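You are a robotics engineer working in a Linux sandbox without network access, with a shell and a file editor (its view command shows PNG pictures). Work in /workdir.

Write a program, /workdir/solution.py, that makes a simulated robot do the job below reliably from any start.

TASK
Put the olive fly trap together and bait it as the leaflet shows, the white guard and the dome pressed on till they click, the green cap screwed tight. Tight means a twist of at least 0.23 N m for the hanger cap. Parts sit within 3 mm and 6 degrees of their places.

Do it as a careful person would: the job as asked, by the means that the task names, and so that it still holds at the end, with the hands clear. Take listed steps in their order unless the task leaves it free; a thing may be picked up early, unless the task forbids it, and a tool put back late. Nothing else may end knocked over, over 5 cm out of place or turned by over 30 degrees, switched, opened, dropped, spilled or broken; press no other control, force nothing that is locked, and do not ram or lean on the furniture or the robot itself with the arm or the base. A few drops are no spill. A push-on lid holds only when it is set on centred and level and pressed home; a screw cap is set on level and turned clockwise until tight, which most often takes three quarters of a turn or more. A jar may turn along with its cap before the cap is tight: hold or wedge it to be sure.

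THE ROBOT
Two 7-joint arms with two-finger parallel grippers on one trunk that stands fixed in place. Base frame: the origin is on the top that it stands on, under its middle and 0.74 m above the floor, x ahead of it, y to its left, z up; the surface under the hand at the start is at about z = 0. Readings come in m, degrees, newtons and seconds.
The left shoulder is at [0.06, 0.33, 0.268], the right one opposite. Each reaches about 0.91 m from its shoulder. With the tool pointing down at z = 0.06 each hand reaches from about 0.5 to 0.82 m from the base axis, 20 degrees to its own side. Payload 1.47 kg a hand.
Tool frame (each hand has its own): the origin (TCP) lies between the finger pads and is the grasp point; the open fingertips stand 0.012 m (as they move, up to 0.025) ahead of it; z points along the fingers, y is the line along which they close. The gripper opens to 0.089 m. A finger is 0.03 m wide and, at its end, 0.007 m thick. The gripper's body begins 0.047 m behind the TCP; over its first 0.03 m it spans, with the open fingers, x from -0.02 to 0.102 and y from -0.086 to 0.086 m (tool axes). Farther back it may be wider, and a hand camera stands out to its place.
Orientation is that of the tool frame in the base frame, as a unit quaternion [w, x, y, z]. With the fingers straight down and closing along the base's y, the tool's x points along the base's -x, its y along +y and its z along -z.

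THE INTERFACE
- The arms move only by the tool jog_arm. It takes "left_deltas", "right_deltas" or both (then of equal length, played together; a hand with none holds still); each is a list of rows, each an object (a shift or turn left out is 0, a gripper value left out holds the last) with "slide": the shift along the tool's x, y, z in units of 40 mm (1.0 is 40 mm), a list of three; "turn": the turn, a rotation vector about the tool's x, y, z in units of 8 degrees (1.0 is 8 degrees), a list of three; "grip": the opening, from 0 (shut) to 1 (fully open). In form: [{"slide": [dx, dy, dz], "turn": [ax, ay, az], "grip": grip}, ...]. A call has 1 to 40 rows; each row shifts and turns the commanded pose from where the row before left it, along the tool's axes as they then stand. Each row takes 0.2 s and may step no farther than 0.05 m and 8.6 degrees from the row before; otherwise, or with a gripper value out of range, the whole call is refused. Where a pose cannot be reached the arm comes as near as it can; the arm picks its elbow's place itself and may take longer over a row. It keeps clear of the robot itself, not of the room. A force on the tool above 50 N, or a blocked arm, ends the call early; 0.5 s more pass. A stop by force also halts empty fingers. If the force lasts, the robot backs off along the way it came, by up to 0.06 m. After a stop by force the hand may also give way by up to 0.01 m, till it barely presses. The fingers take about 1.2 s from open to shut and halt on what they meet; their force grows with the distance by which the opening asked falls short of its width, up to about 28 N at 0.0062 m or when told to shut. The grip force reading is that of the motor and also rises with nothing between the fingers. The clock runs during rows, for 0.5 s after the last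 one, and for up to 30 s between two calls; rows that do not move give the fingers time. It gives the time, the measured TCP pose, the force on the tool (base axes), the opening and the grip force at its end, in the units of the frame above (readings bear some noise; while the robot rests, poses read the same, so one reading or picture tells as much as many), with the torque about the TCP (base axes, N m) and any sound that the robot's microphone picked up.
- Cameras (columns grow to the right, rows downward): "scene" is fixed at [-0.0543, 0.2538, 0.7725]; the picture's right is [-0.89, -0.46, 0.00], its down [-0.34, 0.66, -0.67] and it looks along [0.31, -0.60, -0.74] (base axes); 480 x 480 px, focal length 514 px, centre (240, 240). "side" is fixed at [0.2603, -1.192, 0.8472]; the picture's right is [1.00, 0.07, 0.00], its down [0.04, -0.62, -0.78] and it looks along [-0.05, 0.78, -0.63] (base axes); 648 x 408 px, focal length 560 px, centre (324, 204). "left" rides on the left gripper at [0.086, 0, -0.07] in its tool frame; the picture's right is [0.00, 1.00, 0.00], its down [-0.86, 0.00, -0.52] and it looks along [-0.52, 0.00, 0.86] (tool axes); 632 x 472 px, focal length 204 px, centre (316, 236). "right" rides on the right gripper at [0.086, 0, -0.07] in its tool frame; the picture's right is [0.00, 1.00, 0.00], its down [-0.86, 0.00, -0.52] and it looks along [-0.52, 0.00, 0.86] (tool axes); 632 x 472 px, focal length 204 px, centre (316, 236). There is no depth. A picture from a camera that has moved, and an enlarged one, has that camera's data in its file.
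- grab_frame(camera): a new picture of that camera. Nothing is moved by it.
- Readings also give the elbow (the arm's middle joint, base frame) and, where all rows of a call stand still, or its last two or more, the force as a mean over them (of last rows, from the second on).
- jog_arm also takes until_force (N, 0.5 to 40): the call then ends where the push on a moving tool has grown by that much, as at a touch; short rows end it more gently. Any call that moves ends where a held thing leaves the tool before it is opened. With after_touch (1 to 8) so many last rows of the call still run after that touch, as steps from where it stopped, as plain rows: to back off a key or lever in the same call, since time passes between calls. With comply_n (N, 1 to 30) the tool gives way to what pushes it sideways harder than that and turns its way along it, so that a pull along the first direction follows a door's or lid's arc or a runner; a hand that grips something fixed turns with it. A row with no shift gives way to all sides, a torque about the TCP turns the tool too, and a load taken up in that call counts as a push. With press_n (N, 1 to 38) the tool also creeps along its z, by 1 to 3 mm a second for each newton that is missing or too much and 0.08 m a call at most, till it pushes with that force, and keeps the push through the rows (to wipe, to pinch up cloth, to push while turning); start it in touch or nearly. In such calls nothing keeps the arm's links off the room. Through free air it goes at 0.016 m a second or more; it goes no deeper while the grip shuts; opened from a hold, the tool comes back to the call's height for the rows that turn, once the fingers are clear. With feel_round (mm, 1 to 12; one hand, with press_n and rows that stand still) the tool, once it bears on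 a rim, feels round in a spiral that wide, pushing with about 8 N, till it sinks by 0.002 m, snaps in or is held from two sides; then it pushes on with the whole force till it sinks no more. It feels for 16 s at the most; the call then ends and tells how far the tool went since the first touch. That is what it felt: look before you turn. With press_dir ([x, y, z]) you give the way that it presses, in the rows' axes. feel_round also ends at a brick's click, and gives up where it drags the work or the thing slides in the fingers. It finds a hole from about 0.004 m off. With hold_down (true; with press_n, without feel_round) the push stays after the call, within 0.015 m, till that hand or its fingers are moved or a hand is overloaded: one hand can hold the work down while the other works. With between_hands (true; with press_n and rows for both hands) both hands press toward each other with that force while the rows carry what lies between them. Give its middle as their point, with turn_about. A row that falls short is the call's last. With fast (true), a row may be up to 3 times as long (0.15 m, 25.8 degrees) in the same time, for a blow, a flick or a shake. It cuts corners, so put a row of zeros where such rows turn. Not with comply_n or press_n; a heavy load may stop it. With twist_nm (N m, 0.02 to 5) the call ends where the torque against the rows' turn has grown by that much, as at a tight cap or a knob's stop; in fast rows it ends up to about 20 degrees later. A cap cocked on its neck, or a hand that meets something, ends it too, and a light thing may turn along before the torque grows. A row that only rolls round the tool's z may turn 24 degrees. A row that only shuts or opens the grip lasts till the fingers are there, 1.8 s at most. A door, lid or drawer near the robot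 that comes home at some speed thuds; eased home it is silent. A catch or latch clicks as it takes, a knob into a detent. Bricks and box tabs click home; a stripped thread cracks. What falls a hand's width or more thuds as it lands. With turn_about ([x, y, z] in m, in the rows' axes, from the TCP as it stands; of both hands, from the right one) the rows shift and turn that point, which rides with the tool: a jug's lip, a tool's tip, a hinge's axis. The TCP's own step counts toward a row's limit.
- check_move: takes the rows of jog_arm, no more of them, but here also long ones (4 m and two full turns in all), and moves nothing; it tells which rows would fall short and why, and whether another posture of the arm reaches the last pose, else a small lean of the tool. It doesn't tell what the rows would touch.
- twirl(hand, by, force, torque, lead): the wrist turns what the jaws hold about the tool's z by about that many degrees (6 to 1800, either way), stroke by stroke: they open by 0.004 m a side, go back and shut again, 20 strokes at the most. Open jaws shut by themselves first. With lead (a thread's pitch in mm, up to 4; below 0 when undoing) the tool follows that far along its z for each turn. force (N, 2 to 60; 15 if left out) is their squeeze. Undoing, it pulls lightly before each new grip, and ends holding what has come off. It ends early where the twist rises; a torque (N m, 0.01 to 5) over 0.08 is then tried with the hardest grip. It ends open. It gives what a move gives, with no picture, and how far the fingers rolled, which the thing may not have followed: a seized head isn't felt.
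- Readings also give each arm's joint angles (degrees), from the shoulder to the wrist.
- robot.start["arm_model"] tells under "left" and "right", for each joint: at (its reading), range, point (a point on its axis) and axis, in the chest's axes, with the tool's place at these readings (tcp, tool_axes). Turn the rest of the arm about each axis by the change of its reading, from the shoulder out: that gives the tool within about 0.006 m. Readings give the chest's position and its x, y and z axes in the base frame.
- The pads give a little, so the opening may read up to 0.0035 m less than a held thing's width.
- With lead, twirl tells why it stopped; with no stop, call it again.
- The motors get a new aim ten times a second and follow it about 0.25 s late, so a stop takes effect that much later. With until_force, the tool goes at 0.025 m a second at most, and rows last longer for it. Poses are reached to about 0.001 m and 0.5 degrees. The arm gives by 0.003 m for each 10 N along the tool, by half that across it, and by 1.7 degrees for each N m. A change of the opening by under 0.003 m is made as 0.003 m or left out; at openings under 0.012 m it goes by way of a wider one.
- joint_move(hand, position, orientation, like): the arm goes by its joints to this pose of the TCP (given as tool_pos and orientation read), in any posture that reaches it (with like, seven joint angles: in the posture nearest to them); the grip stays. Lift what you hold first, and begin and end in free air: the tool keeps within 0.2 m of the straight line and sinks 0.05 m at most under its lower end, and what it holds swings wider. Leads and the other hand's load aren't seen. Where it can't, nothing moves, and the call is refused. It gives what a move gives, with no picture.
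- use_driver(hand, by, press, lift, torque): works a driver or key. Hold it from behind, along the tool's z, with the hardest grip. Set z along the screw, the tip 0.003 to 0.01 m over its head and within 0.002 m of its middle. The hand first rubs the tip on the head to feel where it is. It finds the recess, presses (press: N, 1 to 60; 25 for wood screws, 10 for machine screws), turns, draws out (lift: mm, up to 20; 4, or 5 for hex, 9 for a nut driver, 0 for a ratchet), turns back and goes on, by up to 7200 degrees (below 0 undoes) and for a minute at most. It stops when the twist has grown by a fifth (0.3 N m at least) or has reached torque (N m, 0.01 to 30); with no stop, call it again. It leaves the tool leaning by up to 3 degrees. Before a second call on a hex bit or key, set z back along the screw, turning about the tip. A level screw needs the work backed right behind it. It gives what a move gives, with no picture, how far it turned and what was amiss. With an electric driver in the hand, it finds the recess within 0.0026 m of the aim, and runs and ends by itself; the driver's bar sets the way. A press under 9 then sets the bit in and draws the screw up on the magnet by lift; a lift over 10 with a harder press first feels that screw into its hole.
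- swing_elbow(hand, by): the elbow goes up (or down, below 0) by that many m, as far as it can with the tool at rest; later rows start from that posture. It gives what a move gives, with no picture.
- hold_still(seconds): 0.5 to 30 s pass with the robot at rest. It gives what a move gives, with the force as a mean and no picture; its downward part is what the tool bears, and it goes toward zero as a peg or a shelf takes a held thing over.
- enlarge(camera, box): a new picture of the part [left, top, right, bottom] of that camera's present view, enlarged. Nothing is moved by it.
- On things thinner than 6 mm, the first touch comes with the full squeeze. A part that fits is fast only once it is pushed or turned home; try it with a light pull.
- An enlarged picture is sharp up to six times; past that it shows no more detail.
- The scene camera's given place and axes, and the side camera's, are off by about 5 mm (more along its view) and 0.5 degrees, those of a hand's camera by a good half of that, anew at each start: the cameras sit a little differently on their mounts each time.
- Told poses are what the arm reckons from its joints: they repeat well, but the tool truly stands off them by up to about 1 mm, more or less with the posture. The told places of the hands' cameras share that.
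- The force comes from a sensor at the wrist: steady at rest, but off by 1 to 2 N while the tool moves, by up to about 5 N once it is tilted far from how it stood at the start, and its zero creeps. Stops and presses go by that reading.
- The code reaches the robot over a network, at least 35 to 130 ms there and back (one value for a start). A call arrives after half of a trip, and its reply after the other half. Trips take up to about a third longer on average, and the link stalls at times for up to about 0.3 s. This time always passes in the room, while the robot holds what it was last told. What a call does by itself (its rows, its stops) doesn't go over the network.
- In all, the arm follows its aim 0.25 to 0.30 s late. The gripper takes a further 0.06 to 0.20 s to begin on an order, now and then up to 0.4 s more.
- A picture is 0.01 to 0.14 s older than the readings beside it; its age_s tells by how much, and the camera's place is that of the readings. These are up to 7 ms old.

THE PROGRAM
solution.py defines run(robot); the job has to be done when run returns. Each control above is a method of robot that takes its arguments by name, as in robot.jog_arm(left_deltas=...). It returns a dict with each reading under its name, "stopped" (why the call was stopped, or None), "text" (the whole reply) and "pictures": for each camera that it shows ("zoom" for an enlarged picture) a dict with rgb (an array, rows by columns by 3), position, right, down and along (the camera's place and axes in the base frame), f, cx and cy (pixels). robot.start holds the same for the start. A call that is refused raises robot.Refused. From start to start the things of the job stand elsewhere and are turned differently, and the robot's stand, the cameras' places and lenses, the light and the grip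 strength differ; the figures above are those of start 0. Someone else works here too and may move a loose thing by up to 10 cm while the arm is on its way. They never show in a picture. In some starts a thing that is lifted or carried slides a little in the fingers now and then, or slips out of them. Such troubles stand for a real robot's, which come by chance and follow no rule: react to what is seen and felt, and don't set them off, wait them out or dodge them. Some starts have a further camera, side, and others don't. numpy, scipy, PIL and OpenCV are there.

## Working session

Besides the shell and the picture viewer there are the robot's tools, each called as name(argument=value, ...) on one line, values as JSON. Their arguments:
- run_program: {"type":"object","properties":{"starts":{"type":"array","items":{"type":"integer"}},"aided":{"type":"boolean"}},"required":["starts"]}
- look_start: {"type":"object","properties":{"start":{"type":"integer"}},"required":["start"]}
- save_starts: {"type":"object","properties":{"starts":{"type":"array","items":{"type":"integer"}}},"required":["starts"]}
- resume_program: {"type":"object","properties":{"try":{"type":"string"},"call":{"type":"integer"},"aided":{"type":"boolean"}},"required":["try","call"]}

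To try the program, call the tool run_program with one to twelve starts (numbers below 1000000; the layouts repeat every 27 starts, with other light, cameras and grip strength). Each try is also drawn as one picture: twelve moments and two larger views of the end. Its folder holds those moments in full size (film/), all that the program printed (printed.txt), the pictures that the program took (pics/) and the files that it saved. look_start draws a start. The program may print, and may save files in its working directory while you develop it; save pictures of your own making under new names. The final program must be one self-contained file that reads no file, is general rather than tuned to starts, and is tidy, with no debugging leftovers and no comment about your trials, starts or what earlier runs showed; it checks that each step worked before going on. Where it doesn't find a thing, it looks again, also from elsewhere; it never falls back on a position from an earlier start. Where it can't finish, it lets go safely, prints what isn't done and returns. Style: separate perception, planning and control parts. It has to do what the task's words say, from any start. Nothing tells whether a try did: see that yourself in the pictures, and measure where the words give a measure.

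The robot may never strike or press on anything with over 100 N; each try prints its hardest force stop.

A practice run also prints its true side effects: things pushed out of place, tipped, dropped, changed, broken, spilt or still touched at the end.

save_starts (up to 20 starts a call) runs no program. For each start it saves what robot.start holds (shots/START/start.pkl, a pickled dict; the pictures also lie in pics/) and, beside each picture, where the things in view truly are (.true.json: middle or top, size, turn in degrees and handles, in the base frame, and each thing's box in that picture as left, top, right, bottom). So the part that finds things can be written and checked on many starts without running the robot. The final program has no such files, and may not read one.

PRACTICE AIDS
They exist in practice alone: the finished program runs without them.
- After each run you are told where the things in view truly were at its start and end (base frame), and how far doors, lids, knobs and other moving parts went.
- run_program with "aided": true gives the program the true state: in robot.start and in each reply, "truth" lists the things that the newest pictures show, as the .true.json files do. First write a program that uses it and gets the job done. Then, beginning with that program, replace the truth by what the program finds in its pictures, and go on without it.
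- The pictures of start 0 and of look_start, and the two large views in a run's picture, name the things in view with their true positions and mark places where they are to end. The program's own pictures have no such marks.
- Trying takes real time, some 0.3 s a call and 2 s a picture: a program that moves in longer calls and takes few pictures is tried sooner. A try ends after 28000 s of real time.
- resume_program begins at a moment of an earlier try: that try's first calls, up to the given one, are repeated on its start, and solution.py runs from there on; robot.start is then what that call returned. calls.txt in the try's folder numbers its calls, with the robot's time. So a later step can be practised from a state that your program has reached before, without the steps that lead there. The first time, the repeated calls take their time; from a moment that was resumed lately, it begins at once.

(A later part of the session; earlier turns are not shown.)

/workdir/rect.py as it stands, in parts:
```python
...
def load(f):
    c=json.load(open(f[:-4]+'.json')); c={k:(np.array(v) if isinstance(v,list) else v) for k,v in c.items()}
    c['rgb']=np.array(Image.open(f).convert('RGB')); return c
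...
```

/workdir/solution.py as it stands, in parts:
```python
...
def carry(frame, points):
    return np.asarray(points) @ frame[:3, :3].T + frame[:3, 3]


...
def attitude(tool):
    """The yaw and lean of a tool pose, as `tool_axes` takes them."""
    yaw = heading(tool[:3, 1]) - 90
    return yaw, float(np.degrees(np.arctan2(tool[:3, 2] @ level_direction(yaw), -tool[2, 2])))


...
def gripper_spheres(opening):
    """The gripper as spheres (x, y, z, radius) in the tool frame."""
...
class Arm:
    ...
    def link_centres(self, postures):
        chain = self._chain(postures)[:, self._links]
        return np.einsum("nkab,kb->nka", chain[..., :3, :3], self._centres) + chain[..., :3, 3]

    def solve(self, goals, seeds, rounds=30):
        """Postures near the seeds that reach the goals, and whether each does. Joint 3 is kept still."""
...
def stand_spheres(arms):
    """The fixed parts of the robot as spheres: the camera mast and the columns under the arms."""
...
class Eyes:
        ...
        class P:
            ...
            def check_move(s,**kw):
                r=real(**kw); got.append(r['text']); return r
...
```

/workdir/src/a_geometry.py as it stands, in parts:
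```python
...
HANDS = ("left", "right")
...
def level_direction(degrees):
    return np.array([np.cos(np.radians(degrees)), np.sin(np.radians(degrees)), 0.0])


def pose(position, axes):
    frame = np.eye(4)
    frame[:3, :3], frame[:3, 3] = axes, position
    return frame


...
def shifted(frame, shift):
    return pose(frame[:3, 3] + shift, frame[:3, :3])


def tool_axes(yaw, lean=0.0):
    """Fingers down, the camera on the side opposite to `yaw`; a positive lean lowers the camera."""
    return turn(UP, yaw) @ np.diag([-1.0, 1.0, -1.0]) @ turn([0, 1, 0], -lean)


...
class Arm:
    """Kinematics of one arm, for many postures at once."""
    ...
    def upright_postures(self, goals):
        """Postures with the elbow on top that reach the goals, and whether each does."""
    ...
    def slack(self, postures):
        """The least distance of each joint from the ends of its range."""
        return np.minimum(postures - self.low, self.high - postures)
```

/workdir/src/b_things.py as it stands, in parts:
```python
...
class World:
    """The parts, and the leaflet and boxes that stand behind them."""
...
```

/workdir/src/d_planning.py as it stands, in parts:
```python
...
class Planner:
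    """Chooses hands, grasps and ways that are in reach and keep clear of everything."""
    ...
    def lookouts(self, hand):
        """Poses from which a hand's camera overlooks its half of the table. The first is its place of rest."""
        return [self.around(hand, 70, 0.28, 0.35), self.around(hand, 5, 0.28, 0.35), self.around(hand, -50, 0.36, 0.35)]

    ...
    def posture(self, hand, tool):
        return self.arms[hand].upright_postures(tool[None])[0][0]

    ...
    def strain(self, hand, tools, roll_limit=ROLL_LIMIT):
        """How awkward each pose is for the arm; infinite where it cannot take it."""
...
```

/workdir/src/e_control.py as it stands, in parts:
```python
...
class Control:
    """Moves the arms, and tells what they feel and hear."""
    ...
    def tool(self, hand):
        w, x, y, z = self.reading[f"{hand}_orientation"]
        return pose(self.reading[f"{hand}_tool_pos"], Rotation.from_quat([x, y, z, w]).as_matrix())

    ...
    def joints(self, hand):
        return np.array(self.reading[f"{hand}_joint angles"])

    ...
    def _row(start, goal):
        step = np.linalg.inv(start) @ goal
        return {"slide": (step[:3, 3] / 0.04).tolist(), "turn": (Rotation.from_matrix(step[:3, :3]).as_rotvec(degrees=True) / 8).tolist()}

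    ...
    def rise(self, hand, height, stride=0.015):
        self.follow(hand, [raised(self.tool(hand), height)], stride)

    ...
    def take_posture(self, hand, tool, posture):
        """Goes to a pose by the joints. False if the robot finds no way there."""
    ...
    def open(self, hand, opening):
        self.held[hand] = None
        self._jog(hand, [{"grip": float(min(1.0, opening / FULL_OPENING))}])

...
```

```bash
cd /workdir && cut -c1-260 runs/019_start1/printed.txt | head -120
```

```text
     1.0 l rise<lift_to<survey          p[364.0, 481.3, 350.4] y   0 l -0 w88.7 F[0.0, 0.1, -0.1] Tz0.00 q3 19 q7 144  
     2.5 r rise<lift_to<survey          p[390.1, 35.1, 349.7] y  -0 l  0 w88.7 F[0.2, -0.1, 0.0] Tz-0.01 q3 5 q7 -132  
     6.2 l take_posture<survey          p[155.6, 592.7, 349.5] y-110 l -0 w88.7 F[0.2, 0.0, 0.0] Tz0.00 q3 -2 q7 1  
     9.6 r take_posture<survey          p[155.0, -592.9, 349.7] y-250 l  0 w88.7 F[0.2, -0.3, 0.2] Tz-0.01 q3 -2 q7 1  
    10.5 l survey                       p[155.7, 594.0, 350.7] y-110 l  0 w88.7 F[0.1, -0.1, 0.1] Tz0.00 q3 -2 q7 1  
    13.5 l survey                       p[340.5, 354.0, 349.4] y-175 l  0 w88.7 F[0.0, 0.3, 0.2] Tz0.00 q3 21 q7 -16  
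    16.5 l survey                       p[291.5, 54.8, 350.3] y-230 l -0 w88.7 F[0.2, -0.2, -0.2] Tz0.00 q3 44 q7 -25  
    23.7 l travel<rest<use              p[154.9, 593.1, 347.3] y-110 l  0 w88.7 F[0.0, -0.2, 0.0] Tz-0.01 q3 -1 q7 1  
    24.6 r survey                       p[155.5, -592.9, 349.9] y-250 l  0 w88.7 F[0.3, -0.3, 0.1] Tz0.00 q3 -2 q7 1  
    27.6 r survey                       p[338.9, -353.6, 351.7] y-185 l -0 w88.7 F[0.0, -0.4, 0.3] Tz0.00 q3 20 q7 -16  
    30.6 r survey                       p[291.1, -54.6, 350.3] y-130 l -0 w88.7 F[0.2, -0.3, 0.2] Tz-0.01 q3 45 q7 -26  
    31.6 r open<calibrate<survey        p[291.1, -54.6, 350.2] y-130 l -0 w88.7 F[0.4, -0.2, 0.2] Tz0.00 q3 45 q7 -26  
    37.0 r calibrate<survey             p[356.0, 277.7, 110.6] y -51 l -0 w88.7 F[0.2, -0.2, 0.3] Tz0.00 q3 140 q7 -80  
    40.0 r calibrate<survey             p[357.0, 277.4, 111.4] y-116 l  0 w88.7 F[0.3, -0.3, 0.4] Tz-0.01 q3 131 q7 -18  
    42.9 r calibrate<survey             p[355.2, 277.8, 110.3] y-181 l -0 w88.7 F[0.3, -0.1, 0.0] Tz0.00 q3 121 q7 44  
    51.2 r travel<rest<use              p[545.5, -332.7, 260.4] y-214 l  0 w88.7 F[0.2, -0.3, 0.1] Tz-0.01 q3 86 q7 10  
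    57.0 r travel<rest<use              p[154.3, -592.0, 350.2] y-250 l -0 w88.7 F[0.3, -0.2, 0.2] Tz0.00 q3 23 q7 -20  
    58.7 r take_posture<straighten<rest p[154.1, -591.8, 350.1] y-250 l -0 w88.7 F[0.4, -0.3, 0.2] Tz0.00 q3 -2 q7 1  
    59.5 l open<calibrate<survey        p[154.9, 592.9, 347.4] y-110 l  0 w88.7 F[0.1, -0.1, -0.1] Tz0.00 q3 -1 q7 1  
    65.6 l calibrate<survey             p[356.2, 277.5, 112.5] y-125 l -0 w88.7 F[0.1, 0.0, 0.2] Tz0.00 q3 50 q7 40  
    68.5 l calibrate<survey             p[356.8, 278.4, 110.8] y-190 l  0 w88.7 F[0.0, -0.2, 0.0] Tz0.00 q3 38 q7 -18  
    71.4 l calibrate<survey             p[355.6, 278.0, 110.7] y-255 l -0 w88.7 F[0.0, -0.2, 0.1] Tz0.00 q3 26 q7 -77  
    78.2 l travel<rest<use              p[156.5, 594.0, 350.0] y-110 l  0 w88.7 F[0.1, -0.1, -0.2] Tz-0.01 q3 3 q7 -2  
   CANNOT right [0.237 0.263 0.038] [-210.    0.] right hand would fall short: row 36 (row 36: the arm would meet the other arm; short by 0.02 m and 0.0 degrees; another posture of the arm reaches the last pose)
   CANNOT right [0.236 0.262 0.038] [-225.    0.] right hand would fall short: row 36 (row 36: the arm would meet the other arm; short by 0.015 m and 0.0 degrees; another posture of the arm reaches the last pose)
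   CANNOT right [0.237 0.263 0.038] [-210.    0.] right hand would fall short: row 36 (row 36: the arm would meet the other arm; short by 0.02 m and 0.0 degrees; another posture of the arm reaches the last pose)
   CANNOT right [0.236 0.262 0.038] [-225.    0.] right hand would fall short: row 36 (row 36: the arm would meet the other arm; short by 0.015 m and 0.0 degrees; another posture of the arm reaches the last pose)
   CANNOT right [0.233 0.265 0.031] [-105.  -20.] right hand would fall short: row 35 (row 35: the arm would meet the other arm; short by 0.026 m and 2.0 degrees; another posture of the arm reaches the last pose)
    83.6 r open<pick                    p[154.3, -591.7, 350.1] y-250 l -0 w38.3 F[0.1, -0.1, 0.1] Tz0.00 q3 -1 q7 1  
    91.2 r pick                         p[517.1, -122.2, 201.0] y-145 l-13 w38.3 F[0.1, 0.0, -0.5] Tz0.00 q3 37 q7 -15  
    96.5 r pick                         p[232.6, 264.0, 199.9] y -90 l-20 w38.3 F[0.1, -0.1, 0.1] Tz0.00 q3 53 q7 -2  
    98.4 r take_posture<straighten<pick p[232.7, 263.7, 199.9] y -90 l-20 w38.3 F[-0.4, 0.1, -0.2] Tz-0.02 q3 -2 q7 -24  
   100.4 r pick                         p[233.0, 265.6, 66.3] y -90 l-20 w38.3 F[0.0, 0.0, 0.0] Tz-0.01 q3 2 q7 -29  
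   101.4 r pick                         p[233.1, 265.5, 61.3] y -90 l-20 w38.3 F[-0.2, -0.1, 0.1] Tz-0.02 q3 3 q7 -29  
   103.6 r feel_down<pick               p[233.5, 263.9, 31.4] y -90 l-20 w38.3 F[-0.1, -0.1, 0.2] Tz-0.02 q3 3 q7 -30  
   104.6 r pick                         p[232.7, 265.1, 31.3] y -90 l-20 w38.3 F[-0.1, 0.2, 0.1] Tz-0.02 q3 4 q7 -30  
   107.6 r set_down                     p[220.3, 250.3, 46.7] y -90 l-20 w20.3 F[0.0, 0.4, -0.1] Tz-0.01 q3 2 q7 -30  
   in hand tablet [-0.4 -0.2  0.4] tilt 0 expected 0.2
   108.6 r set_down                     p[220.6, 250.3, 46.3] y -90 l-20 w20.3 F[0.1, 0.3, -0.2] Tz0.00 q3 2 q7 -30  
   111.2 r feel_down<set_down           p[220.3, 250.8, 31.5] y -90 l-20 w20.3 F[0.2, -0.2, 0.4] Tz0.00 q3 3 q7 -31 stopped in row 10 (right hand): the force on the tool changed by as much as was asked; the 
   112.5 r open<let_go<set_down         p[220.1, 250.7, 31.4] y -90 l-20 w33.1 F[0.0, -0.2, 0.1] Tz-0.01 q3 2 q7 -30  
   115.6 r rise<lift_to<set_down        p[221.2, 249.9, 198.5] y -90 l-20 w33.1 F[0.0, 0.2, -0.2] Tz-0.01 q3 -0 q7 -23  
   CANNOT right [0.225 0.25  0.038] [-195.    0.] right hand would fall short: row 1, 2, 3, 4, 5, 6, 7, 8, 9, 10, 11, 12, 13, 14, 15, 16 (row 1: the arm would meet the other arm; short by 0.002 m and 6.0 degrees; another posture of the arm reaches the last pos
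   CANNOT right [0.224 0.249 0.038] [-210.    0.] right hand would fall short: row 1, 2, 3, 4, 5, 6, 7, 8, 9, 10, 11, 12, 13, 14, 15, 16, 17, 18 (row 1: the arm would meet the other arm; short by 0.001 m and 6.0 degrees; another posture of the arm reaches the 
   CANNOT right [0.225 0.25  0.038] [-195.    0.] right hand would fall short: row 1, 2, 3, 4, 5, 6, 7, 8, 9, 10, 11, 12, 13, 14, 15, 16 (row 1: the arm would meet the other arm; short by 0.002 m and 6.0 degrees; another posture of the arm reaches the last pos
   CANNOT right [0.223 0.248 0.038] [-225.    0.] right hand would fall short: row 16, 17, 18, 19, 20 (row 16: the arm would meet the other arm; short by 0.003 m and 1.0 degrees; another posture of the arm reaches the last pose)
   CANNOT right [0.224 0.249 0.038] [-210.    0.] right hand would fall short: row 1, 2, 3, 4, 5, 6, 7, 8, 9, 10, 11, 12, 13, 14, 15, 16, 17, 18 (row 1: the arm would meet the other arm; short by 0.001 m and 6.0 degrees; another posture of the arm reaches the 
   CANNOT right [0.223 0.248 0.038] [-225.    0.] right hand would fall short: row 16, 17, 18, 19, 20 (row 16: the arm would meet the other arm; short by 0.003 m and 1.0 degrees; another posture of the arm reaches the last pose)
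   119.9 r open<pick                    p[221.0, 250.1, 198.2] y -90 l-20 w39.2 F[0.1, 0.2, -0.1] Tz-0.02 q3 -0 q7 -23  
   120.8 r pick                         p[221.0, 250.1, 198.2] y -90 l-20 w39.2 F[-0.1, 0.1, -0.1] Tz-0.02 q3 -0 q7 -23  
   122.8 r pick                         p[219.6, 250.7, 66.5] y -90 l-20 w39.2 F[0.0, 0.0, 0.0] Tz0.00 q3 2 q7 -29  
   123.8 r pick                         p[219.7, 250.8, 61.6] y -90 l-20 w39.2 F[0.0, 0.1, 0.1] Tz-0.02 q3 2 q7 -30  
   126.0 r feel_down<pick               p[219.3, 251.5, 31.1] y -90 l-20 w39.2 F[0.1, 0.1, 0.1] Tz-0.01 q3 3 q7 -30  
   127.0 r pick                         p[219.7, 250.4, 30.8] y -90 l-20 w39.2 F[-0.4, -0.1, 0.2] Tz-0.02 q3 4 q7 -31  
   129.8 r set_down                     p[219.6, 249.2, 45.1] y -90 l-20 w20.3 F[0.2, -0.1, -0.2] Tz0.00 q3 3 q7 -30  
   in hand tablet [ 0.5  0.3 -0.7] tilt 0 expected 0.3
   130.8 r set_down                     p[219.9, 249.6, 45.5] y -90 l-20 w20.3 F[0.1, 0.0, -0.1] Tz0.00 q3 3 q7 -30  
   133.5 r feel_down<set_down           p[220.1, 250.2, 31.0] y -90 l-20 w20.3 F[-0.2, -0.1, 0.6] Tz-0.02 q3 4 q7 -30 stopped in row 10 (right hand): the force on the tool changed by as much as was asked; the 
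   134.7 r open<let_go<set_down         p[220.0, 250.1, 30.9] y -90 l-20 w33.1 F[0.0, 0.0, 0.2] Tz0.00 q3 4 q7 -30  
   137.8 r rise<lift_to<set_down        p[222.2, 249.7, 200.0] y -90 l-20 w33.1 F[0.0, -0.2, -0.1] Tz-0.02 q3 1 q7 -23  
   CANNOT right [0.225 0.25  0.038] [-195.    0.] right hand would fall short: row 1, 2, 3, 4, 5, 6, 7, 8, 9, 10, 11, 12, 13, 14, 15, 16 (row 1: the arm would meet the other arm; short by 0.0 m and 6.0 degrees; another posture of the arm reaches the last pose)
   CANNOT right [0.224 0.248 0.038] [-210.    0.] right hand would fall short: row 1, 2, 3, 4, 5, 6, 7, 8, 9, 10, 11, 12, 13, 14, 15, 16, 17, 18 (row 1: the arm would meet the other arm; short by 0.0 m and 6.0 degrees; another posture of the arm reaches the la
   CANNOT right [0.225 0.25  0.038] [-195.    0.] right hand would fall short: row 1, 2, 3, 4, 5, 6, 7, 8, 9, 10, 11, 12, 13, 14, 15, 16 (row 1: the arm would meet the other arm; short by 0.0 m and 6.0 degrees; another posture of the arm reaches the last pose)
   CANNOT right [0.223 0.248 0.038] [-225.    0.] right hand would fall short: row 16, 17, 18, 19, 20 (row 16: the arm would meet the other arm; short by 0.004 m and 2.0 degrees; another posture of the arm reaches the last pose)
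   CANNOT right [0.224 0.248 0.038] [-210.    0.] right hand would fall short: row 1, 2, 3, 4, 5, 6, 7, 8, 9, 10, 11, 12, 13, 14, 15, 16, 17, 18 (row 1: the arm would meet the other arm; short by 0.0 m and 6.0 degrees; another posture of the arm reaches the la
   CANNOT right [0.223 0.248 0.038] [-225.    0.] right hand would fall short: row 16, 17, 18, 19, 20 (row 16: the arm would meet the other arm; short by 0.004 m and 2.0 degrees; another posture of the arm reaches the last pose)
   142.2 r open<pick                    p[221.5, 249.7, 199.8] y -90 l-20 w39.2 F[-0.2, -0.1, -0.3] Tz-0.02 q3 1 q7 -24  
   143.0 r pick                         p[220.4, 249.6, 199.5] y -90 l-20 w39.2 F[-0.4, 0.0, -0.2] Tz-0.04 q3 1 q7 -24  
   145.0 r pick                         p[220.3, 250.7, 67.4] y -90 l-20 w39.2 F[-0.2, 0.2, 0.1] Tz-0.01 q3 3 q7 -28  
   146.1 r pick                         p[219.6, 249.6, 60.7] y -90 l-20 w39.2 F[-0.3, -0.1, 0.2] Tz-0.02 q3 3 q7 -28  
   148.3 r feel_down<pick               p[220.9, 250.4, 31.0] y -90 l-20 w39.2 F[-0.1, 0.1, 0.0] Tz-0.01 q3 4 q7 -30  
   149.5 r pick                         p[220.0, 250.0, 31.3] y -90 l-20 w39.2 F[-0.4, -0.1, 0.0] Tz-0.03 q3 4 q7 -29  
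   152.4 r set_down                     p[219.8, 249.3, 46.5] y -90 l-20 w20.3 F[0.1, -0.1, -0.1] Tz-0.01 q3 4 q7 -29  
   in hand tablet [1.3 0.2 0.7] tilt 0 expected 0.1
   153.4 r set_down                     p[219.9, 249.8, 46.4] y -90 l-20 w20.3 F[-0.3, 0.1, 0.0] Tz-0.03 q3 4 q7 -29  
   156.1 r feel_down<set_down           p[220.0, 250.3, 31.3] y -90 l-20 w20.3 F[-0.1, 0.0, 0.5] Tz-0.02 q3 4 q7 -29 stopped in row 11 (right hand): the force on the tool changed by as much as was asked; the 
   157.8 r open<let_go<set_down         p[220.0, 250.3, 31.2] y -90 l-20 w33.1 F[-0.1, -0.1, -0.2] Tz-0.01 q3 4 q7 -29  
   CANNOT right [0.22 0.25 0.2 ] [-90. -20.] right hand would fall short: row 9 (row 9: the arm would meet the other arm; short by 0.005 m and 0.0 degrees; no clear posture reaches the last pose from here; it does with the tool turned by [0.0, 14.0, 5.0] degre
   159.9 r rise<lift_to<set_down        p[219.5, 249.3, 115.7] y -90 l-20 w33.1 F[-0.2, 0.0, -0.2] Tz-0.02 q3 2 q7 -26  
   CANNOT right [0.224 0.249 0.038] [-195.    0.] right hand would fall short: row 5, 6, 7, 8, 9, 10, 11, 12, 13, 14, 15, 16, 17, 18, 19, 20 (row 5: the arm would meet the other arm; short by 0.004 m and 4.0 degrees; another posture of the arm reaches the last
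   CANNOT right [0.224 0.248 0.038] [-210.    0.] right hand would fall short: row 5, 6, 7, 8, 9, 10, 11, 12, 13, 14, 15, 16, 17, 18, 19, 20, 21, 22 (row 5: the arm would meet the other arm; short by 0.004 m and 4.0 degrees; another posture of the arm reaches 
   CANNOT right [0.224 0.249 0.038] [-195.    0.] right hand would fall short: row 5, 6, 7, 8, 9, 10, 11, 12, 13, 14, 15, 16, 17, 18, 19, 20 (row 5: the arm would meet the other arm; short by 0.004 m and 4.0 degrees; another posture of the arm reaches the last
   CANNOT right [0.223 0.247 0.038] [-225.    0.] right hand would fall short: row 20, 21, 22, 23, 24 (row 20: the arm would meet the other arm; short by 0.004 m and 2.0 degrees; another posture of the arm reaches the last pose)
   CANNOT right [0.224 0.248 0.038] [-210.    0.] right hand would fall short: row 5, 6, 7, 8, 9, 10, 11, 12, 13, 14, 15, 16, 17, 18, 19, 20, 21, 22 (row 5: the arm would meet the other arm; short by 0.004 m and 4.0 degrees; another posture of the arm reaches 
   CANNOT right [0.223 0.247 0.038] [-225.    0.] right hand would fall short: row 20, 21, 22, 23, 24 (row 20: the arm would meet the other arm; short by 0.004 m and 2.0 degrees; another posture of the arm reaches the last pose)
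   164.1 r open<pick                    p[219.8, 249.6, 115.4] y -90 l-20 w39.2 F[0.0, 0.1, 0.1] Tz-0.01 q3 3 q7 -26  
   165.5 r pick                         p[220.0, 249.9, 196.2] y -90 l-20 w39.2 F[0.0, 0.1, -0.3] Tz-0.02 q3 2 q7 -23  {'right hand out of reach, approached as far as the arm can': 'row 4 (row 4: the arm would meet the other arm; short by 0.004 m and 0.0 degre
tablet: the arm fell short
   CANNOT right [0.22  0.25  0.226] [-90. -20.] right hand would fall short: row 1, 2 (row 1: the arm would meet the other arm; short by 0.015 m and 0.0 degrees; no clear posture reaches the last pose from here; it does with the tool turned by [0.0, 14.0, 5.0]
   CANNOT right [0.22  0.25  0.211] [-90. -20.] right hand would fall short: row 1 (row 1: the arm would meet the other arm; short by 0.015 m and 0.0 degrees; no clear posture reaches the last pose from here; it does with the tool turned by [0.0, 14.0, 5.0] de
   CANNOT right [0.224 0.249 0.038] [-195.    0.] right hand would fall short: row 1, 2, 3, 4, 5, 6, 7, 8, 9, 10, 11, 12, 13, 14, 15, 16 (row 1: the arm would meet the other arm; short by 0.004 m and 6.0 degrees; another posture of the arm reaches the last pos
   CANNOT right [0.224 0.248 0.038] [-210.    0.] right hand would fall short: row 1, 2, 3, 4, 5, 6, 7, 8, 9, 10, 11, 12, 13, 14, 15, 16, 17, 18 (row 1: the arm would meet the other arm; short by 0.004 m and 6.0 degrees; another posture of the arm reaches the 
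   CANNOT right [0.224 0.249 0.038] [-195.    0.] right hand would fall short: row 1, 2, 3, 4, 5, 6, 7, 8, 9, 10, 11, 12, 13, 14, 15, 16 (row 1: the arm would meet the other arm; short by 0.004 m and 6.0 degrees; another posture of the arm reaches the last pos
   CANNOT right [0.223 0.247 0.038] [-225.    0.] right hand would fall short: row 16, 17, 18, 19, 20 (row 16: the arm would meet the other arm; short by 0.004 m and 2.0 degrees; another posture of the arm reaches the last pose)
   CANNOT right [0.224 0.248 0.038] [-210.    0.] right hand would fall short: row 1, 2, 3, 4, 5, 6, 7, 8, 9, 10, 11, 12, 13, 14, 15, 16, 17, 18 (row 1: the arm would meet the other arm; short by 0.004 m and 6.0 degrees; another posture of the arm reaches the 
   CANNOT right [0.223 0.247 0.038] [-225.    0.] right hand would fall short: row 16, 17, 18, 19, 20 (row 16: the arm would meet the other arm; short by 0.004 m and 2.0 degrees; another posture of the arm reaches the last pose)
   169.7 r open<pick                    p[219.7, 249.9, 196.1] y -90 l-20 w39.2 F[-0.1, 0.1, -0.2] Tz-0.02 q3 2 q7 -23  
   170.6 r pick                         p[219.7, 249.9, 196.1] y -90 l-20 w39.2 F[0.0, 0.1, -0.2] Tz-0.01 q3 2 q7 -23  {'right hand out of reach, approached as far as the arm can': 'row 1 (row 1: the arm would meet the other arm; short by 0.003 m and 0.0 degre
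tablet: the arm fell short
   CANNOT right [0.22  0.25  0.226] [-90. -20.] right hand would fall short: row 1, 2 (row 1: the arm would meet the other arm; short by 0.015 m and 0.0 degrees; no clear posture reaches the last pose from here; it does with the tool turned by [0.0, 14.0, 5.0]
   CANNOT right [0.22  0.25  0.211] [-90. -20.] right hand would fall short: row 1 (row 1: the arm would meet the other arm; short by 0.015 m and 0.0 degrees; no clear posture reaches the last pose from here; it does with the tool turned by [0.0, 14.0, 5.0] de
   CANNOT right [0.224 0.249 0.038] [-195.    0.] right hand would fall short: row 1, 2, 3, 4, 5, 6, 7, 8, 9, 10, 11, 12, 13, 14, 15, 16 (row 1: the arm would meet the other arm; short by 0.004 m and 6.0 degrees; another posture of the arm reaches the last pos
   CANNOT right [0.224 0.248 0.038] [-210.    0.] right hand would fall short: row 1, 2, 3, 4, 5, 6, 7, 8, 9, 10, 11, 12, 13, 14, 15, 16, 17, 18 (row 1: the arm would meet the other arm; short by 0.004 m and 6.0 degrees; another posture of the arm reaches the 
   CANNOT right [0.224 0.249 0.038] [-195.    0.] right hand would fall short: row 1, 2, 3, 4, 5, 6, 7, 8, 9, 10, 11, 12, 13, 14, 15, 16 (row 1: the arm would meet the other arm; short by 0.004 m and 6.0 degrees; another posture of the arm reaches the last pos
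   CANNOT right [0.223 0.247 0.038] [-225.    0.] right hand would fall short: row 16, 17, 18, 19, 20 (row 16: the arm would meet the other arm; short by 0.005 m and 2.0 degrees; another posture of the arm reaches the last pose)
   CANNOT right [0.224 0.248 0.038] [-210.    0.] right hand would fall short: row 1, 2, 3, 4, 5, 6, 7, 8, 9, 10, 11, 12, 13, 14, 15, 16, 17, 18 (row 1: the arm would meet the other arm; short by 0.004 m and 6.0 degrees; another posture of the arm reaches the 
   CANNOT right [0.223 0.247 0.038] [-225.    0.] right hand would fall short: row 16, 17, 18, 19, 20 (row 16: the arm would meet the other arm; short by 0.005 m and 2.0 degrees; another posture of the arm reaches the last pose)
   174.8 r open<pick                    p[219.7, 249.9, 196.1] y -90 l-20 w39.2 F[0.0, 0.2, -0.1] Tz-0.02 q3 2 q7 -23  
   175.7 r pick                         p[219.7, 249.9, 196.1] y -90 l-20 w39.2 F[-0.1, 0.2, -0.2] Tz-0.02 q3 2 q7 -23  {'right hand out of reach, approached as far as the arm can': 'row 1 (row 1: the arm would meet the other arm; short by 0.004 m and 0.0 degr
tablet: the arm fell short
   CANNOT right [0.22  0.25  0.226] [-90. -20.] right hand would fall short: row 1, 2 (row 1: the arm would meet the other arm; short by 0.015 m and 0.0 degrees; no clear posture reaches the last pose from here; it does with the tool turned by [0.0, 14.0, 5.0]
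   CANNOT right [0.22  0.25  0.211] [-90. -20.] right hand would fall short: row 1 (row 1: the arm would meet the other arm; short by 0.015 m and 0.0 degrees; no clear posture reaches the last pose from here; it does with the tool turned by [0.0, 14.0, 5.0] de
   CANNOT right [0.224 0.249 0.038] [-195.    0.] right hand would fall short: row 1, 2, 3, 4, 5, 6, 7, 8, 9, 10, 11, 12, 13, 14, 15, 16 (row 1: the arm would meet the other arm; short by 0.004 m and 6.0 degrees; another posture of the arm reaches the last pos
   CANNOT right [0.224 0.248 0.038] [-210.    0.] right hand would fall short: row 1, 2, 3, 4, 5, 6, 7, 8, 9, 10, 11, 12, 13, 14, 15, 16, 17, 18 (row 1: the arm would meet the other arm; short by 0.004 m and 6.0 degrees; another posture of the arm reaches the 
   CANNOT right [0.224 0.249 0.038] [-195.    0.] right hand would fall short: row 1, 2, 3, 4, 5, 6, 7, 8, 9, 10, 11, 12, 13, 14, 15, 16 (row 1: the arm would meet the other arm; short by 0.004 m and 6.0 degrees; another posture of the arm reaches the last pos
   CANNOT right [0.223 0.247 0.038] [-225.    0.] right hand would fall short: row 16, 17, 18, 19, 20 (row 16: the arm would meet the other arm; short by 0.005 m and 2.0 degrees; another posture of the arm reaches the last pose)
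   CANNOT right [0.224 0.248 0.038] [-210.    0.] right hand would fall short: row 1, 2, 3, 4, 5, 6, 7, 8, 9, 10, 11, 12, 13, 14, 15, 16, 17, 18 (row 1: the arm would meet the other arm; short by 0.004 m and 6.0 degrees; another posture of the arm reaches the 
   CANNOT right [0.223 0.247 0.038] [-225.    0.] right hand would fall short: row 16, 17, 18, 19, 20 (row 16: the arm would meet the other arm; short by 0.005 m and 2.0 degrees; another posture of the arm reaches the last pose)
   179.9 r open<pick                    p[219.7, 249.9, 196.1] y -90 l-20 w39.2 F[0.0, 0.2, -0.1] Tz-0.02 q3 2 q7 -23  
   180.8 r pick                         p[219.7, 249.9, 196.1] y -90 l-20 w39.2 F[0.0, 0.0, -0.3] Tz-0.01 q3 2 q7 -23  {'right hand out of reach, approached as far as the arm can': 'row 1 (row 1: the arm would meet the other arm; short by 0.004 m and 0.0 degre
```

View /workdir/runs/019_start1/film.png

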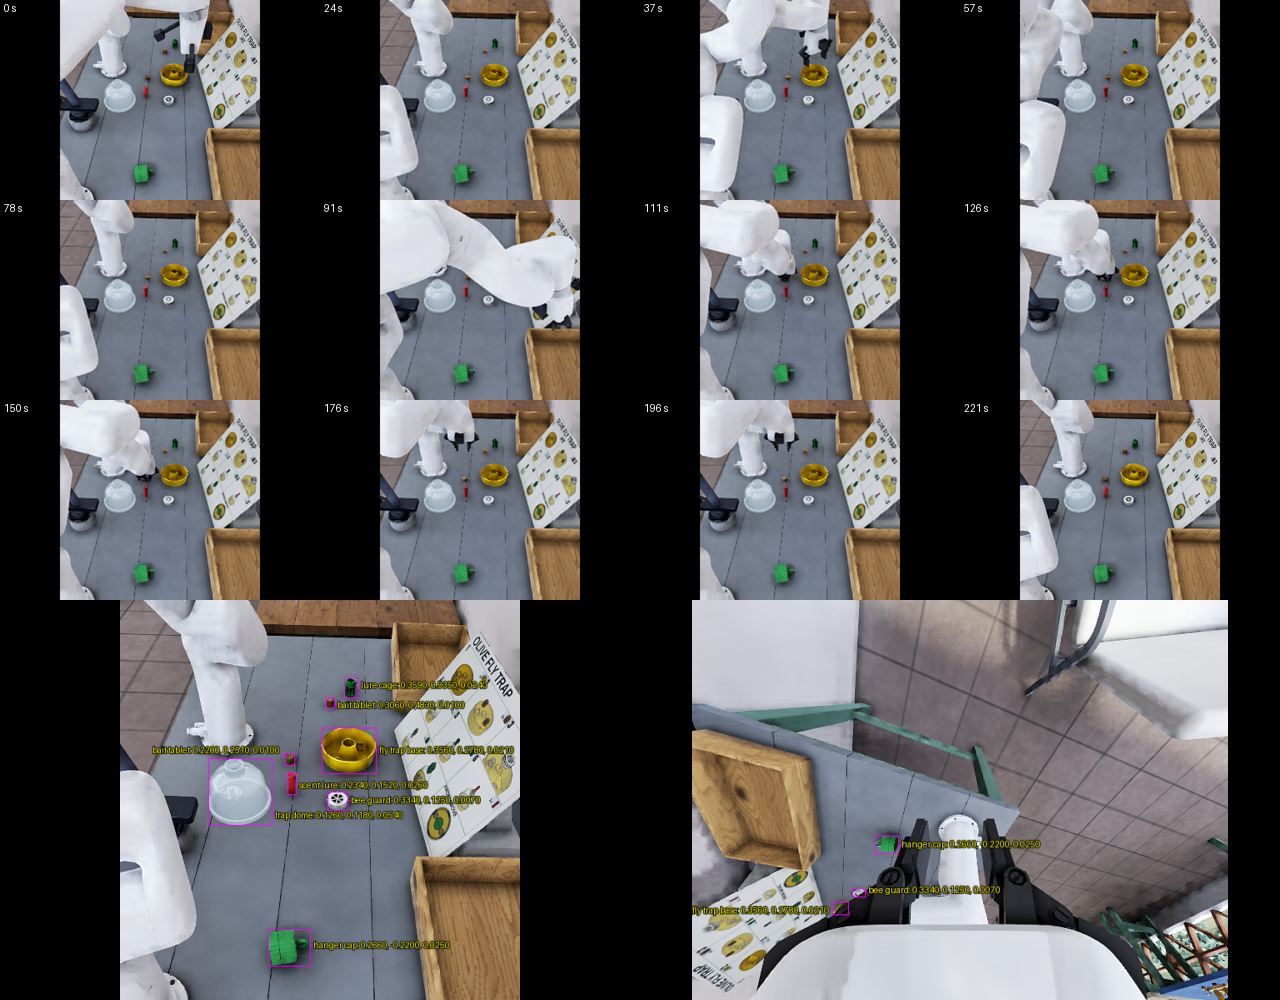

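```bash
cd /workdir && cat > dev/x1.py <<'EOF'

import pickle,re
def run(robot):
    start=robot.start
    chest = pose(start["chest position"], np.array(start["chest axes"]).T)
    arms = {hand: Arm(start["arm_model"][hand], chest) for hand in HANDS}
    W=World(); C=Control(robot); P=Planner(arms,W)
    for h in HANDS: C.rise(h,0.35-C.tool(h)[2,3])
    for h in HANDS+HANDS:
        g=P.lookouts(h)[0]; C.take_posture(h,g,P.posture(h,g))
    rng=np.random.default_rng(0); out=[]
    for h in HANDS:
        C.open(h,0.04); n=0
        while n<110:
            k=rng.integers(3); c=[(0.06,0.33),(0.06,-0.33),(0,0)][k]
            r=rng.uniform(0.09,0.22) if k<2 else rng.uniform(0.09,0.15); a=rng.uniform(-110,110)
            p=np.array([*c,0.035])+r*level_direction(a)
            if p[0]<0.02: continue
            lean=rng.choice([-55,-40,-20,0,0,20,40]); T=pose(p,tool_axes(rng.uniform(0,360),lean))
            H=shifted(T,-T[:3,2]*0.14/abs(T[2,2]))
            if H[0,3]>0.33: continue
            q,ok=arms[h].upright_postures(np.array([T,H]))
            if not ok.all() or arms[h].slack(q).min()<4: continue
            if not np.isfinite(P.strain(h,np.array([H]),170))[0]: continue
            n+=1
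            try: went=C.take_posture(h,H,q[1])
            except Setback as e: print('setback',e); went=False
            rec=dict(hand=h,T=T,H=H,went=went,q=C.joints(h),qo=C.joints(HANDS[h=='left']))
            if went:
                ps=[C.tool(h)]+[shifted(H,(T[:3,3]-H[:3,3])*s) for s in np.linspace(0,1,29)[1:]]
                rep=robot.check_move(**{h+'_deltas':[C._row(a,b) for a,b in zip(ps,ps[1:])]})
                rec['ps']=ps; rec['text']=rep['text']
            out.append(rec)
        g=P.lookouts(h)[0]; C.take_posture(h,g,P.posture(h,g))
    pickle.dump(dict(out=out,start={k:v for k,v in start.items() if k!='pictures'}),open('x1.pkl','wb'))
    print('done',sum(r['went'] for r in out))
EOF
cat src/a_geometry.py src/b_things.py src/d_planning.py src/e_control.py dev/x1.py > solution.py
```

```text
(no output)
```

run_program(starts=[1])

```text
start 1: the program ran to its end; ended at 762 s after 420 calls; force stops 0; side effects: none; picture: runs/020_start1/film.png
truly, at the start (base frame, m): fly trap base middle [0.356, 0.278, 0.021], turned -134.0 degrees; bait tablet middle [0.233, 0.265, 0.01], turned -92.0 degrees; bait tablet middle [0.306, 0.483, 0.01], turned 102.0 degrees; lure cage middle [0.359, 0.535, 0.024], turned 123.0 degrees; scent lure middle [0.234, 0.152, 0.026], turned 109.0 degrees; bee guard middle [0.334, 0.125, 0.007], turned 169.0 degrees; trap dome middle [0.126, 0.118, 0.054], turned -176.0 degrees; hanger cap middle [0.266, -0.22, 0.025], turned 12.0 degrees; fly trap leaflet middle [0.59, 0.181, 0.133], turned -84.0 degrees; left harvest box middle [0.59, 0.64, 0.038], turned -92.0 degrees; right harvest box middle [0.59, -0.24, 0.038], turned -88.0 degrees
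truly, at the end (base frame, m): fly trap base middle [0.356, 0.278, 0.021], turned -134.0 degrees; bait tablet middle [0.233, 0.265, 0.01], turned -92.0 degrees; bait tablet middle [0.306, 0.483, 0.01], turned 102.0 degrees; lure cage middle [0.359, 0.535, 0.024], turned 123.0 degrees; scent lure middle [0.234, 0.152, 0.026], turned 109.0 degrees; bee guard middle [0.334, 0.125, 0.007], turned 169.0 degrees; trap dome middle [0.126, 0.118, 0.054], turned -176.0 degrees; hanger cap middle [0.266, -0.22, 0.025], turned 12.0 degrees
done 190
```

```bash
cd /workdir && cat > t3.py <<'EOF'
import pickle,re,numpy as np,collections
from solution import *
D=pickle.load(open('runs/020_start1/x1.pkl','rb')); start=D['start']
chest = pose(start["chest position"], np.array(start["chest axes"]).T)
arms = {hand: Arm(start["arm_model"][hand], chest) for hand in HANDS}
G=gripper_spheres(0.04); stand=stand_spheres(arms)
nm=len(stand)-10
def gaps(h,T,q,qo):
    arm=arms[h]; o=arms[HANDS[h=='left']]
    q,ok=arm.solve(T[None],q); L=arm.link_centres(q)[0]
    A=np.vstack([np.column_stack([carry(T,G[:,:3]),G[:,3]]),np.column_stack([L[-6:],arm.radii[-6:]])])
    names=['fing' if g[3]<0.01 else 'knuck' if g[3]<0.0141 and g[0]==0 else 'cam' if g[0]>0.05 else 'bump' if g[0]<-0.03 else 'body' for g in G]+['L%d'%i for i in range(6)]
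    k=0 if h=='left' else 1
    groups=dict(mast=stand[:nm],owncol=stand[nm+5*k:nm+5*k+5],othcol=stand[nm+5*(1-k):nm+5*(1-k)+5],own=np.column_stack([L[:6],arm.radii[:6]]),oth=np.column_stack([o.link_centres(qo)[0],o.radii]))
    res={}
    for n,S in groups.items():
        d=np.linalg.norm(A[:,None,:3]-S[:,:3],axis=-1)-A[:,None,3]-S[:,3]; i,j=np.unravel_index(d.argmin(),d.shape); res[n]=(round(d.min()*1000),names[i],int(j))
    return res,q[0]
fails=[];oks=[]
for r in D['out']:
    h=r['hand']
    if not r['went']:
        q=arms[h].upright_postures(r['H'][None])[0][0]; g,q=gaps(h,r['H'],q,r['qo']); b=min(g,key=lambda k:g[k][0]); print('REFUSED',h[0],r['H'][:3,3].round(2),np.round(attitude(r['H'])),b,g[b],q.round()); continue
    m=re.search(r'fall short: row (\d+).*?\(row \d+: ([^;]*)',r['text'])
    if m:
        i=int(m[1]); g,q=gaps(h,r['ps'][i],r['q'],r['qo']); b=min(g,key=lambda k:g[k][0]); fails.append((m[2],b,g[b],h[0],i,np.round(attitude(r['T'])).tolist(),r['ps'][i][:3,3].round(3).tolist(),q.round().tolist()))
    else:
        gs=[gaps(h,p,r['q'],r['qo'])[0] for p in r['ps'][::4]]
        oks.append({k:min(g[k] for g in gs) for k in gs[0]})
for f in sorted(fails): print(*f)
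for k in oks[0]: print(k,sorted(o[k] for o in oks)[:14])
EOF
python t3.py
```

```text
REFUSED l [ 0.12 -0.12  0.18] [-238.   20.] oth (10, 'L5', 4) [ 79.  15.  -0. 105.   7.  79.  18.]
REFUSED l [-0.08  0.04  0.18] [24. 40.] mast (0, 'L3', 32) [129.   4.   0. 123. -17.  89. -21.]
REFUSED l [-0.06 -0.19  0.18] [-152.  -40.] mast (9, 'L0', 32) [115.  41.   0.  69. -24. 102. 144.]
REFUSED l [ 0.19 -0.22  0.18] [-221.    0.] oth (-3, 'knuck', 3) [76. 21. -0. 98. -0. 61. 36.]
REFUSED l [-0.14 -0.12  0.18] [-171.  -55.] mast (63, 'L0', 33) [131.  41.   0.  77. -33. 107. 144.]
REFUSED l [ 0.06 -0.1   0.18] [42.  0.] oth (6, 'L4', 6) [ 90.  -3.  -0. 130.  -0.  53. -47.]
REFUSED l [ 0.08 -0.13  0.18] [-197.   20.] oth (23, 'L5', 4) [ 80.   8.  -0. 116.  19.  67.  54.]
REFUSED l [ 0.13 -0.02  0.18] [40.  0.] mast (47, 'fing', 19) [ 79. -18.  -0. 144.  -0.  54. -61.]
REFUSED l [ 0.1  -0.06  0.18] [15.  0.] mast (38, 'fing', 19) [ 85. -11.  -0. 138.  -0.  53. -81.]
REFUSED l [ 0.14 -0.16  0.18] [13.  0.] oth (15, 'body', 4) [ 81.   9.  -0. 115.  -0.  56. -87.]
REFUSED r [0.23 0.33 0.18] [-263.   40.] oth (7, 'knuck', 3) [ 76.  26.   0. 104.  50.  18. 114.]
REFUSED r [-0.02  0.13  0.18] [-227.  -55.] oth (24, 'L1', 6) [111.  47.   0.  65. -21. 119. 156.]
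REFUSED r [0.09 0.18 0.18] [51. 40.] mast (5, 'L4', 29) [ 92.  -1.   0. 136. -66.  27. -83.]
REFUSED r [-0.13 -0.04  0.18] [-142.  -55.] mast (38, 'fing', 3) [153.  -4.   0. 141. -50.  79. 141.]
REFUSED r [0.13 0.14 0.18] [-65. -20.] oth (13, 'cam', 4) [ 78.  -4.  -0. 136.  22.  34. -54.]
REFUSED r [0.2  0.19 0.18] [-206.    0.] oth (26, 'bump', 4) [ 75.  16.   0. 105.   0.  58. 101.]
REFUSED r [0.08 0.14 0.18] [-182.   20.] oth (30, 'body', 4) [ 79.   7.  -0. 119.  23.  60.  68.]
REFUSED r [-0.13  0.04  0.18] [-152.  -55.] mast (30, 'fing', 4) [142.   9.   0. 126. -49.  80. 139.]
REFUSED r [0.22 0.25 0.18] [-90.   0.] oth (2, 'body', 3) [ 75.  28.   0.  87.   0.  64. -16.]
REFUSED r [0.21 0.23 0.18] [36.  0.] oth (6, 'knuck', 3) [  75.   25.    0.   93.    0.   62. -141.]
REFUSED r [0.24 0.25 0.18] [-164.    0.] oth (28, 'bump', 3) [73. 28.  0. 88.  0. 64. 57.]
REFUSED r [0.08 0.12 0.18] [68.  0.] oth (12, 'L4', 6) [  87.   -0.    0.  127.   -0.   54. -161.]
REFUSED r [0.02 0.28 0.18] [-115.  -55.] oth (-12, 'fing', 0) [  98.   15.    0.  120. -101.   27.  122.]
REFUSED r [-0.13  0.15  0.18] [-165.  -55.] mast (43, 'L0', 33) [132.  29.   0.  96. -47.  88. 134.]
REFUSED r [-0.16  0.1   0.18] [-168.  -55.] mast (67, 'fing', 4) [137.  28.   0.  97. -42.  93. 138.]
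REFUSED r [0.16 0.21 0.18] [-250.   20.] oth (16, 'bump', 3) [ 77.   9.  -0. 121.  19.  35. 132.]
REFUSED r [0.17 0.17 0.18] [-46. -20.] oth (9, 'cam', 4) [ 72.   5.  -0. 124.  25.  44. -79.]
REFUSED r [0.21 0.23 0.18] [-165.    0.] oth (13, 'body', 3) [75. 24.  0. 94.  0. 62. 61.]
REFUSED r [0.24 0.27 0.18] [-102.    0.] oth (11, 'knuck', 3) [73. 32.  0. 81.  0. 67. -4.]
REFUSED r [0.19 0.28 0.18] [-260.   20.] oth (2, 'bump', 3) [ 76.  20.   0. 106.  14.  36. 146.]
the arm would meet the other arm oth (-8, 'L2', 3) r 24 [-229.0, 40.0] [0.177, 0.395, 0.055] [73.0, 53.0, 1.0, 75.0, 54.0, 41.0, 84.0]
the arm would meet the robot's body mast (-64, 'L0', 30) r 16 [-164.0, -55.0] [0.029, 0.187, 0.095] [110.0, 28.0, 4.0, 114.0, -63.0, 68.0, 139.0]
the arm would meet the robot's body mast (-28, 'body', 20) l 26 [-68.0, 0.0] [0.094, 0.019, 0.045] [82.0, -7.0, 2.0, 161.0, 0.0, 26.0, -164.0]
the arm would meet the robot's body mast (-28, 'bump', 17) r 27 [-248.0, -20.0] [0.067, -0.086, 0.04] [88.0, -6.0, 5.0, 158.0, -8.0, 47.0, 167.0]
the arm would meet the robot's body mast (-20, 'body', 20) l 23 [-248.0, 20.0] [0.068, 0.065, 0.06] [82.0, -5.0, 2.0, 153.0, 7.0, 52.0, 11.0]
the arm would meet the robot's body mast (-16, 'body', 20) l 23 [-263.0, -20.0] [0.088, -0.009, 0.06] [82.0, -10.0, 1.0, 171.0, -10.0, -1.0, 10.0]
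the arm would meet the robot's body mast (-16, 'knuck', 16) l 21 [-59.0, -40.0] [0.053, 0.087, 0.07] [73.0, 5.0, 7.0, 142.0, 14.0, 71.0, -168.0]
the arm would meet the robot's body mast (-15, 'knuck', 15) l 24 [-153.0, 0.0] [0.053, -0.078, 0.055] [87.0, 7.0, 4.0, 142.0, -1.0, 32.0, 118.0]
the arm would meet the robot's body mast (-15, 'knuck', 16) r 23 [-55.0, -20.0] [0.054, 0.076, 0.06] [91.0, 2.0, 1.0, 152.0, 49.0, 14.0, -79.0]
the arm would meet the robot's body mast (-11, 'cam', 26) r 4 [-195.0, -55.0] [-0.052, 0.023, 0.155] [125.0, 21.0, 2.0, 112.0, -30.0, 96.0, 154.0]
the arm would meet the robot's body mast (-10, 'knuck', 2) l 26 [-7.0, 40.0] [0.02, 0.095, 0.045] [121.0, -4.0, 5.0, 161.0, -43.0, 54.0, -25.0]
the arm would meet the robot's body mast (-8, 'cam', 21) r 23 [-10.0, 0.0] [0.113, -0.019, 0.06] [80.0, -10.0, -0.0, 160.0, -0.0, 30.0, -89.0]
the arm would meet the robot's body mast (-8, 'cam', 23) l 14 [54.0, 0.0] [0.068, 0.08, 0.105] [87.0, -34.0, 1.0, 169.0, 1.0, 45.0, -39.0]
the arm would meet the robot's body mast (-7, 'fing', 22) r 7 [-121.0, -55.0] [-0.019, -0.047, 0.14] [134.0, -33.0, 4.0, 174.0, -73.0, 55.0, 132.0]
the arm would meet the robot's body mast (-5, 'knuck', 23) l 4 [-229.0, -40.0] [0.037, 0.042, 0.155] [120.0, -45.0, -4.0, 174.0, -57.0, 49.0, 105.0]
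the arm would meet the robot's body mast (7, 'L2', 20) r 23 [-105.0, -55.0] [0.191, 0.295, 0.06] [70.0, 43.0, 13.0, 123.0, 14.0, -42.0, -15.0]
the arm would meet the robot's body own (29, 'cam', 1) r 21 [76.0, -40.0] [0.166, -0.279, 0.07] [52.0, -20.0, 1.0, 169.0, -15.0, 69.0, 167.0]
the arm would meet the robot's body owncol (22, 'fing', 0) l 26 [-214.0, 40.0] [0.148, 0.282, 0.045] [33.0, -12.0, -1.0, 168.0, -2.0, 64.0, -1.0]
the arm would meet the robot's body owncol (26, 'fing', 1) l 23 [-161.0, -40.0] [0.022, 0.226, 0.06] [134.0, -19.0, 5.0, 171.0, -14.0, 66.0, 167.0]
the arm would meet the robot's body owncol (27, 'fing', 0) r 26 [-209.0, 40.0] [0.164, -0.279, 0.045] [-4.0, -15.0, 0.0, 171.0, 18.0, 62.0, 11.0]
the arm would meet the robot's body owncol (28, 'knuck', 2) r 26 [-93.0, -40.0] [0.175, -0.366, 0.045] [-54.0, -19.0, -4.0, 175.0, 24.0, 60.0, -163.0]
the arm would meet the robot's body owncol (29, 'knuck', 2) l 25 [-241.0, 40.0] [0.177, 0.353, 0.05] [26.0, -20.0, 1.0, 174.0, -23.0, 63.0, -16.0]
mast [(-36, 'body', 20), (-32, 'body', 19), (-32, 'body', 20), (-31, 'L2', 26), (-31, 'body', 19), (-31, 'cam', 19), (-29, 'body', 19), (-29, 'body', 20), (-26, 'body', 20), (-26, 'knuck', 19), (-24, 'knuck', 20), (-24, 'knuck', 20), (-23, 'body', 19), (-23, 'body', 19)]
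owncol [(37, 'L3', 4), (38, 'fing', 0), (40, 'knuck', 2), (41, 'fing', 0), (44, 'knuck', 2), (47, 'cam', 4), (50, 'fing', 0), (51, 'fing', 0), (52, 'L3', 4), (53, 'cam', 4), (53, 'fing', 0), (54, 'knuck', 2), (55, 'L3', 4), (57, 'L2', 4)]
othcol [(21, 'fing', 0), (35, 'fing', 0), (41, 'cam', 4), (42, 'knuck', 2), (45, 'fing', 0), (49, 'fing', 0), (53, 'fing', 0), (54, 'fing', 0), (54, 'fing', 0), (55, 'knuck', 2), (58, 'fing', 0), (59, 'cam', 3), (59, 'fing', 0), (63, 'cam', 3)]
own [(-12, 'L3', 2), (5, 'L2', 2), (8, 'L3', 1), (14, 'L3', 2), (16, 'L3', 2), (20, 'L1', 2), (22, 'L3', 2), (27, 'L3', 2), (27, 'L3', 2), (27, 'L3', 2), (32, 'L1', 2), (32, 'L1', 2), (33, 'L1', 2), (33, 'L1', 2)]
oth [(-36, 'L2', 3), (-31, 'L2', 3), (-25, 'L2', 3), (-12, 'L2', 3), (-8, 'L2', 3), (-3, 'L2', 3), (7, 'L4', 6), (9, 'L2', 4), (10, 'L2', 3), (15, 'L2', 3), (21, 'L2', 3), (21, 'L4', 6), (23, 'L2', 4), (23, 'cam', 3)]
```

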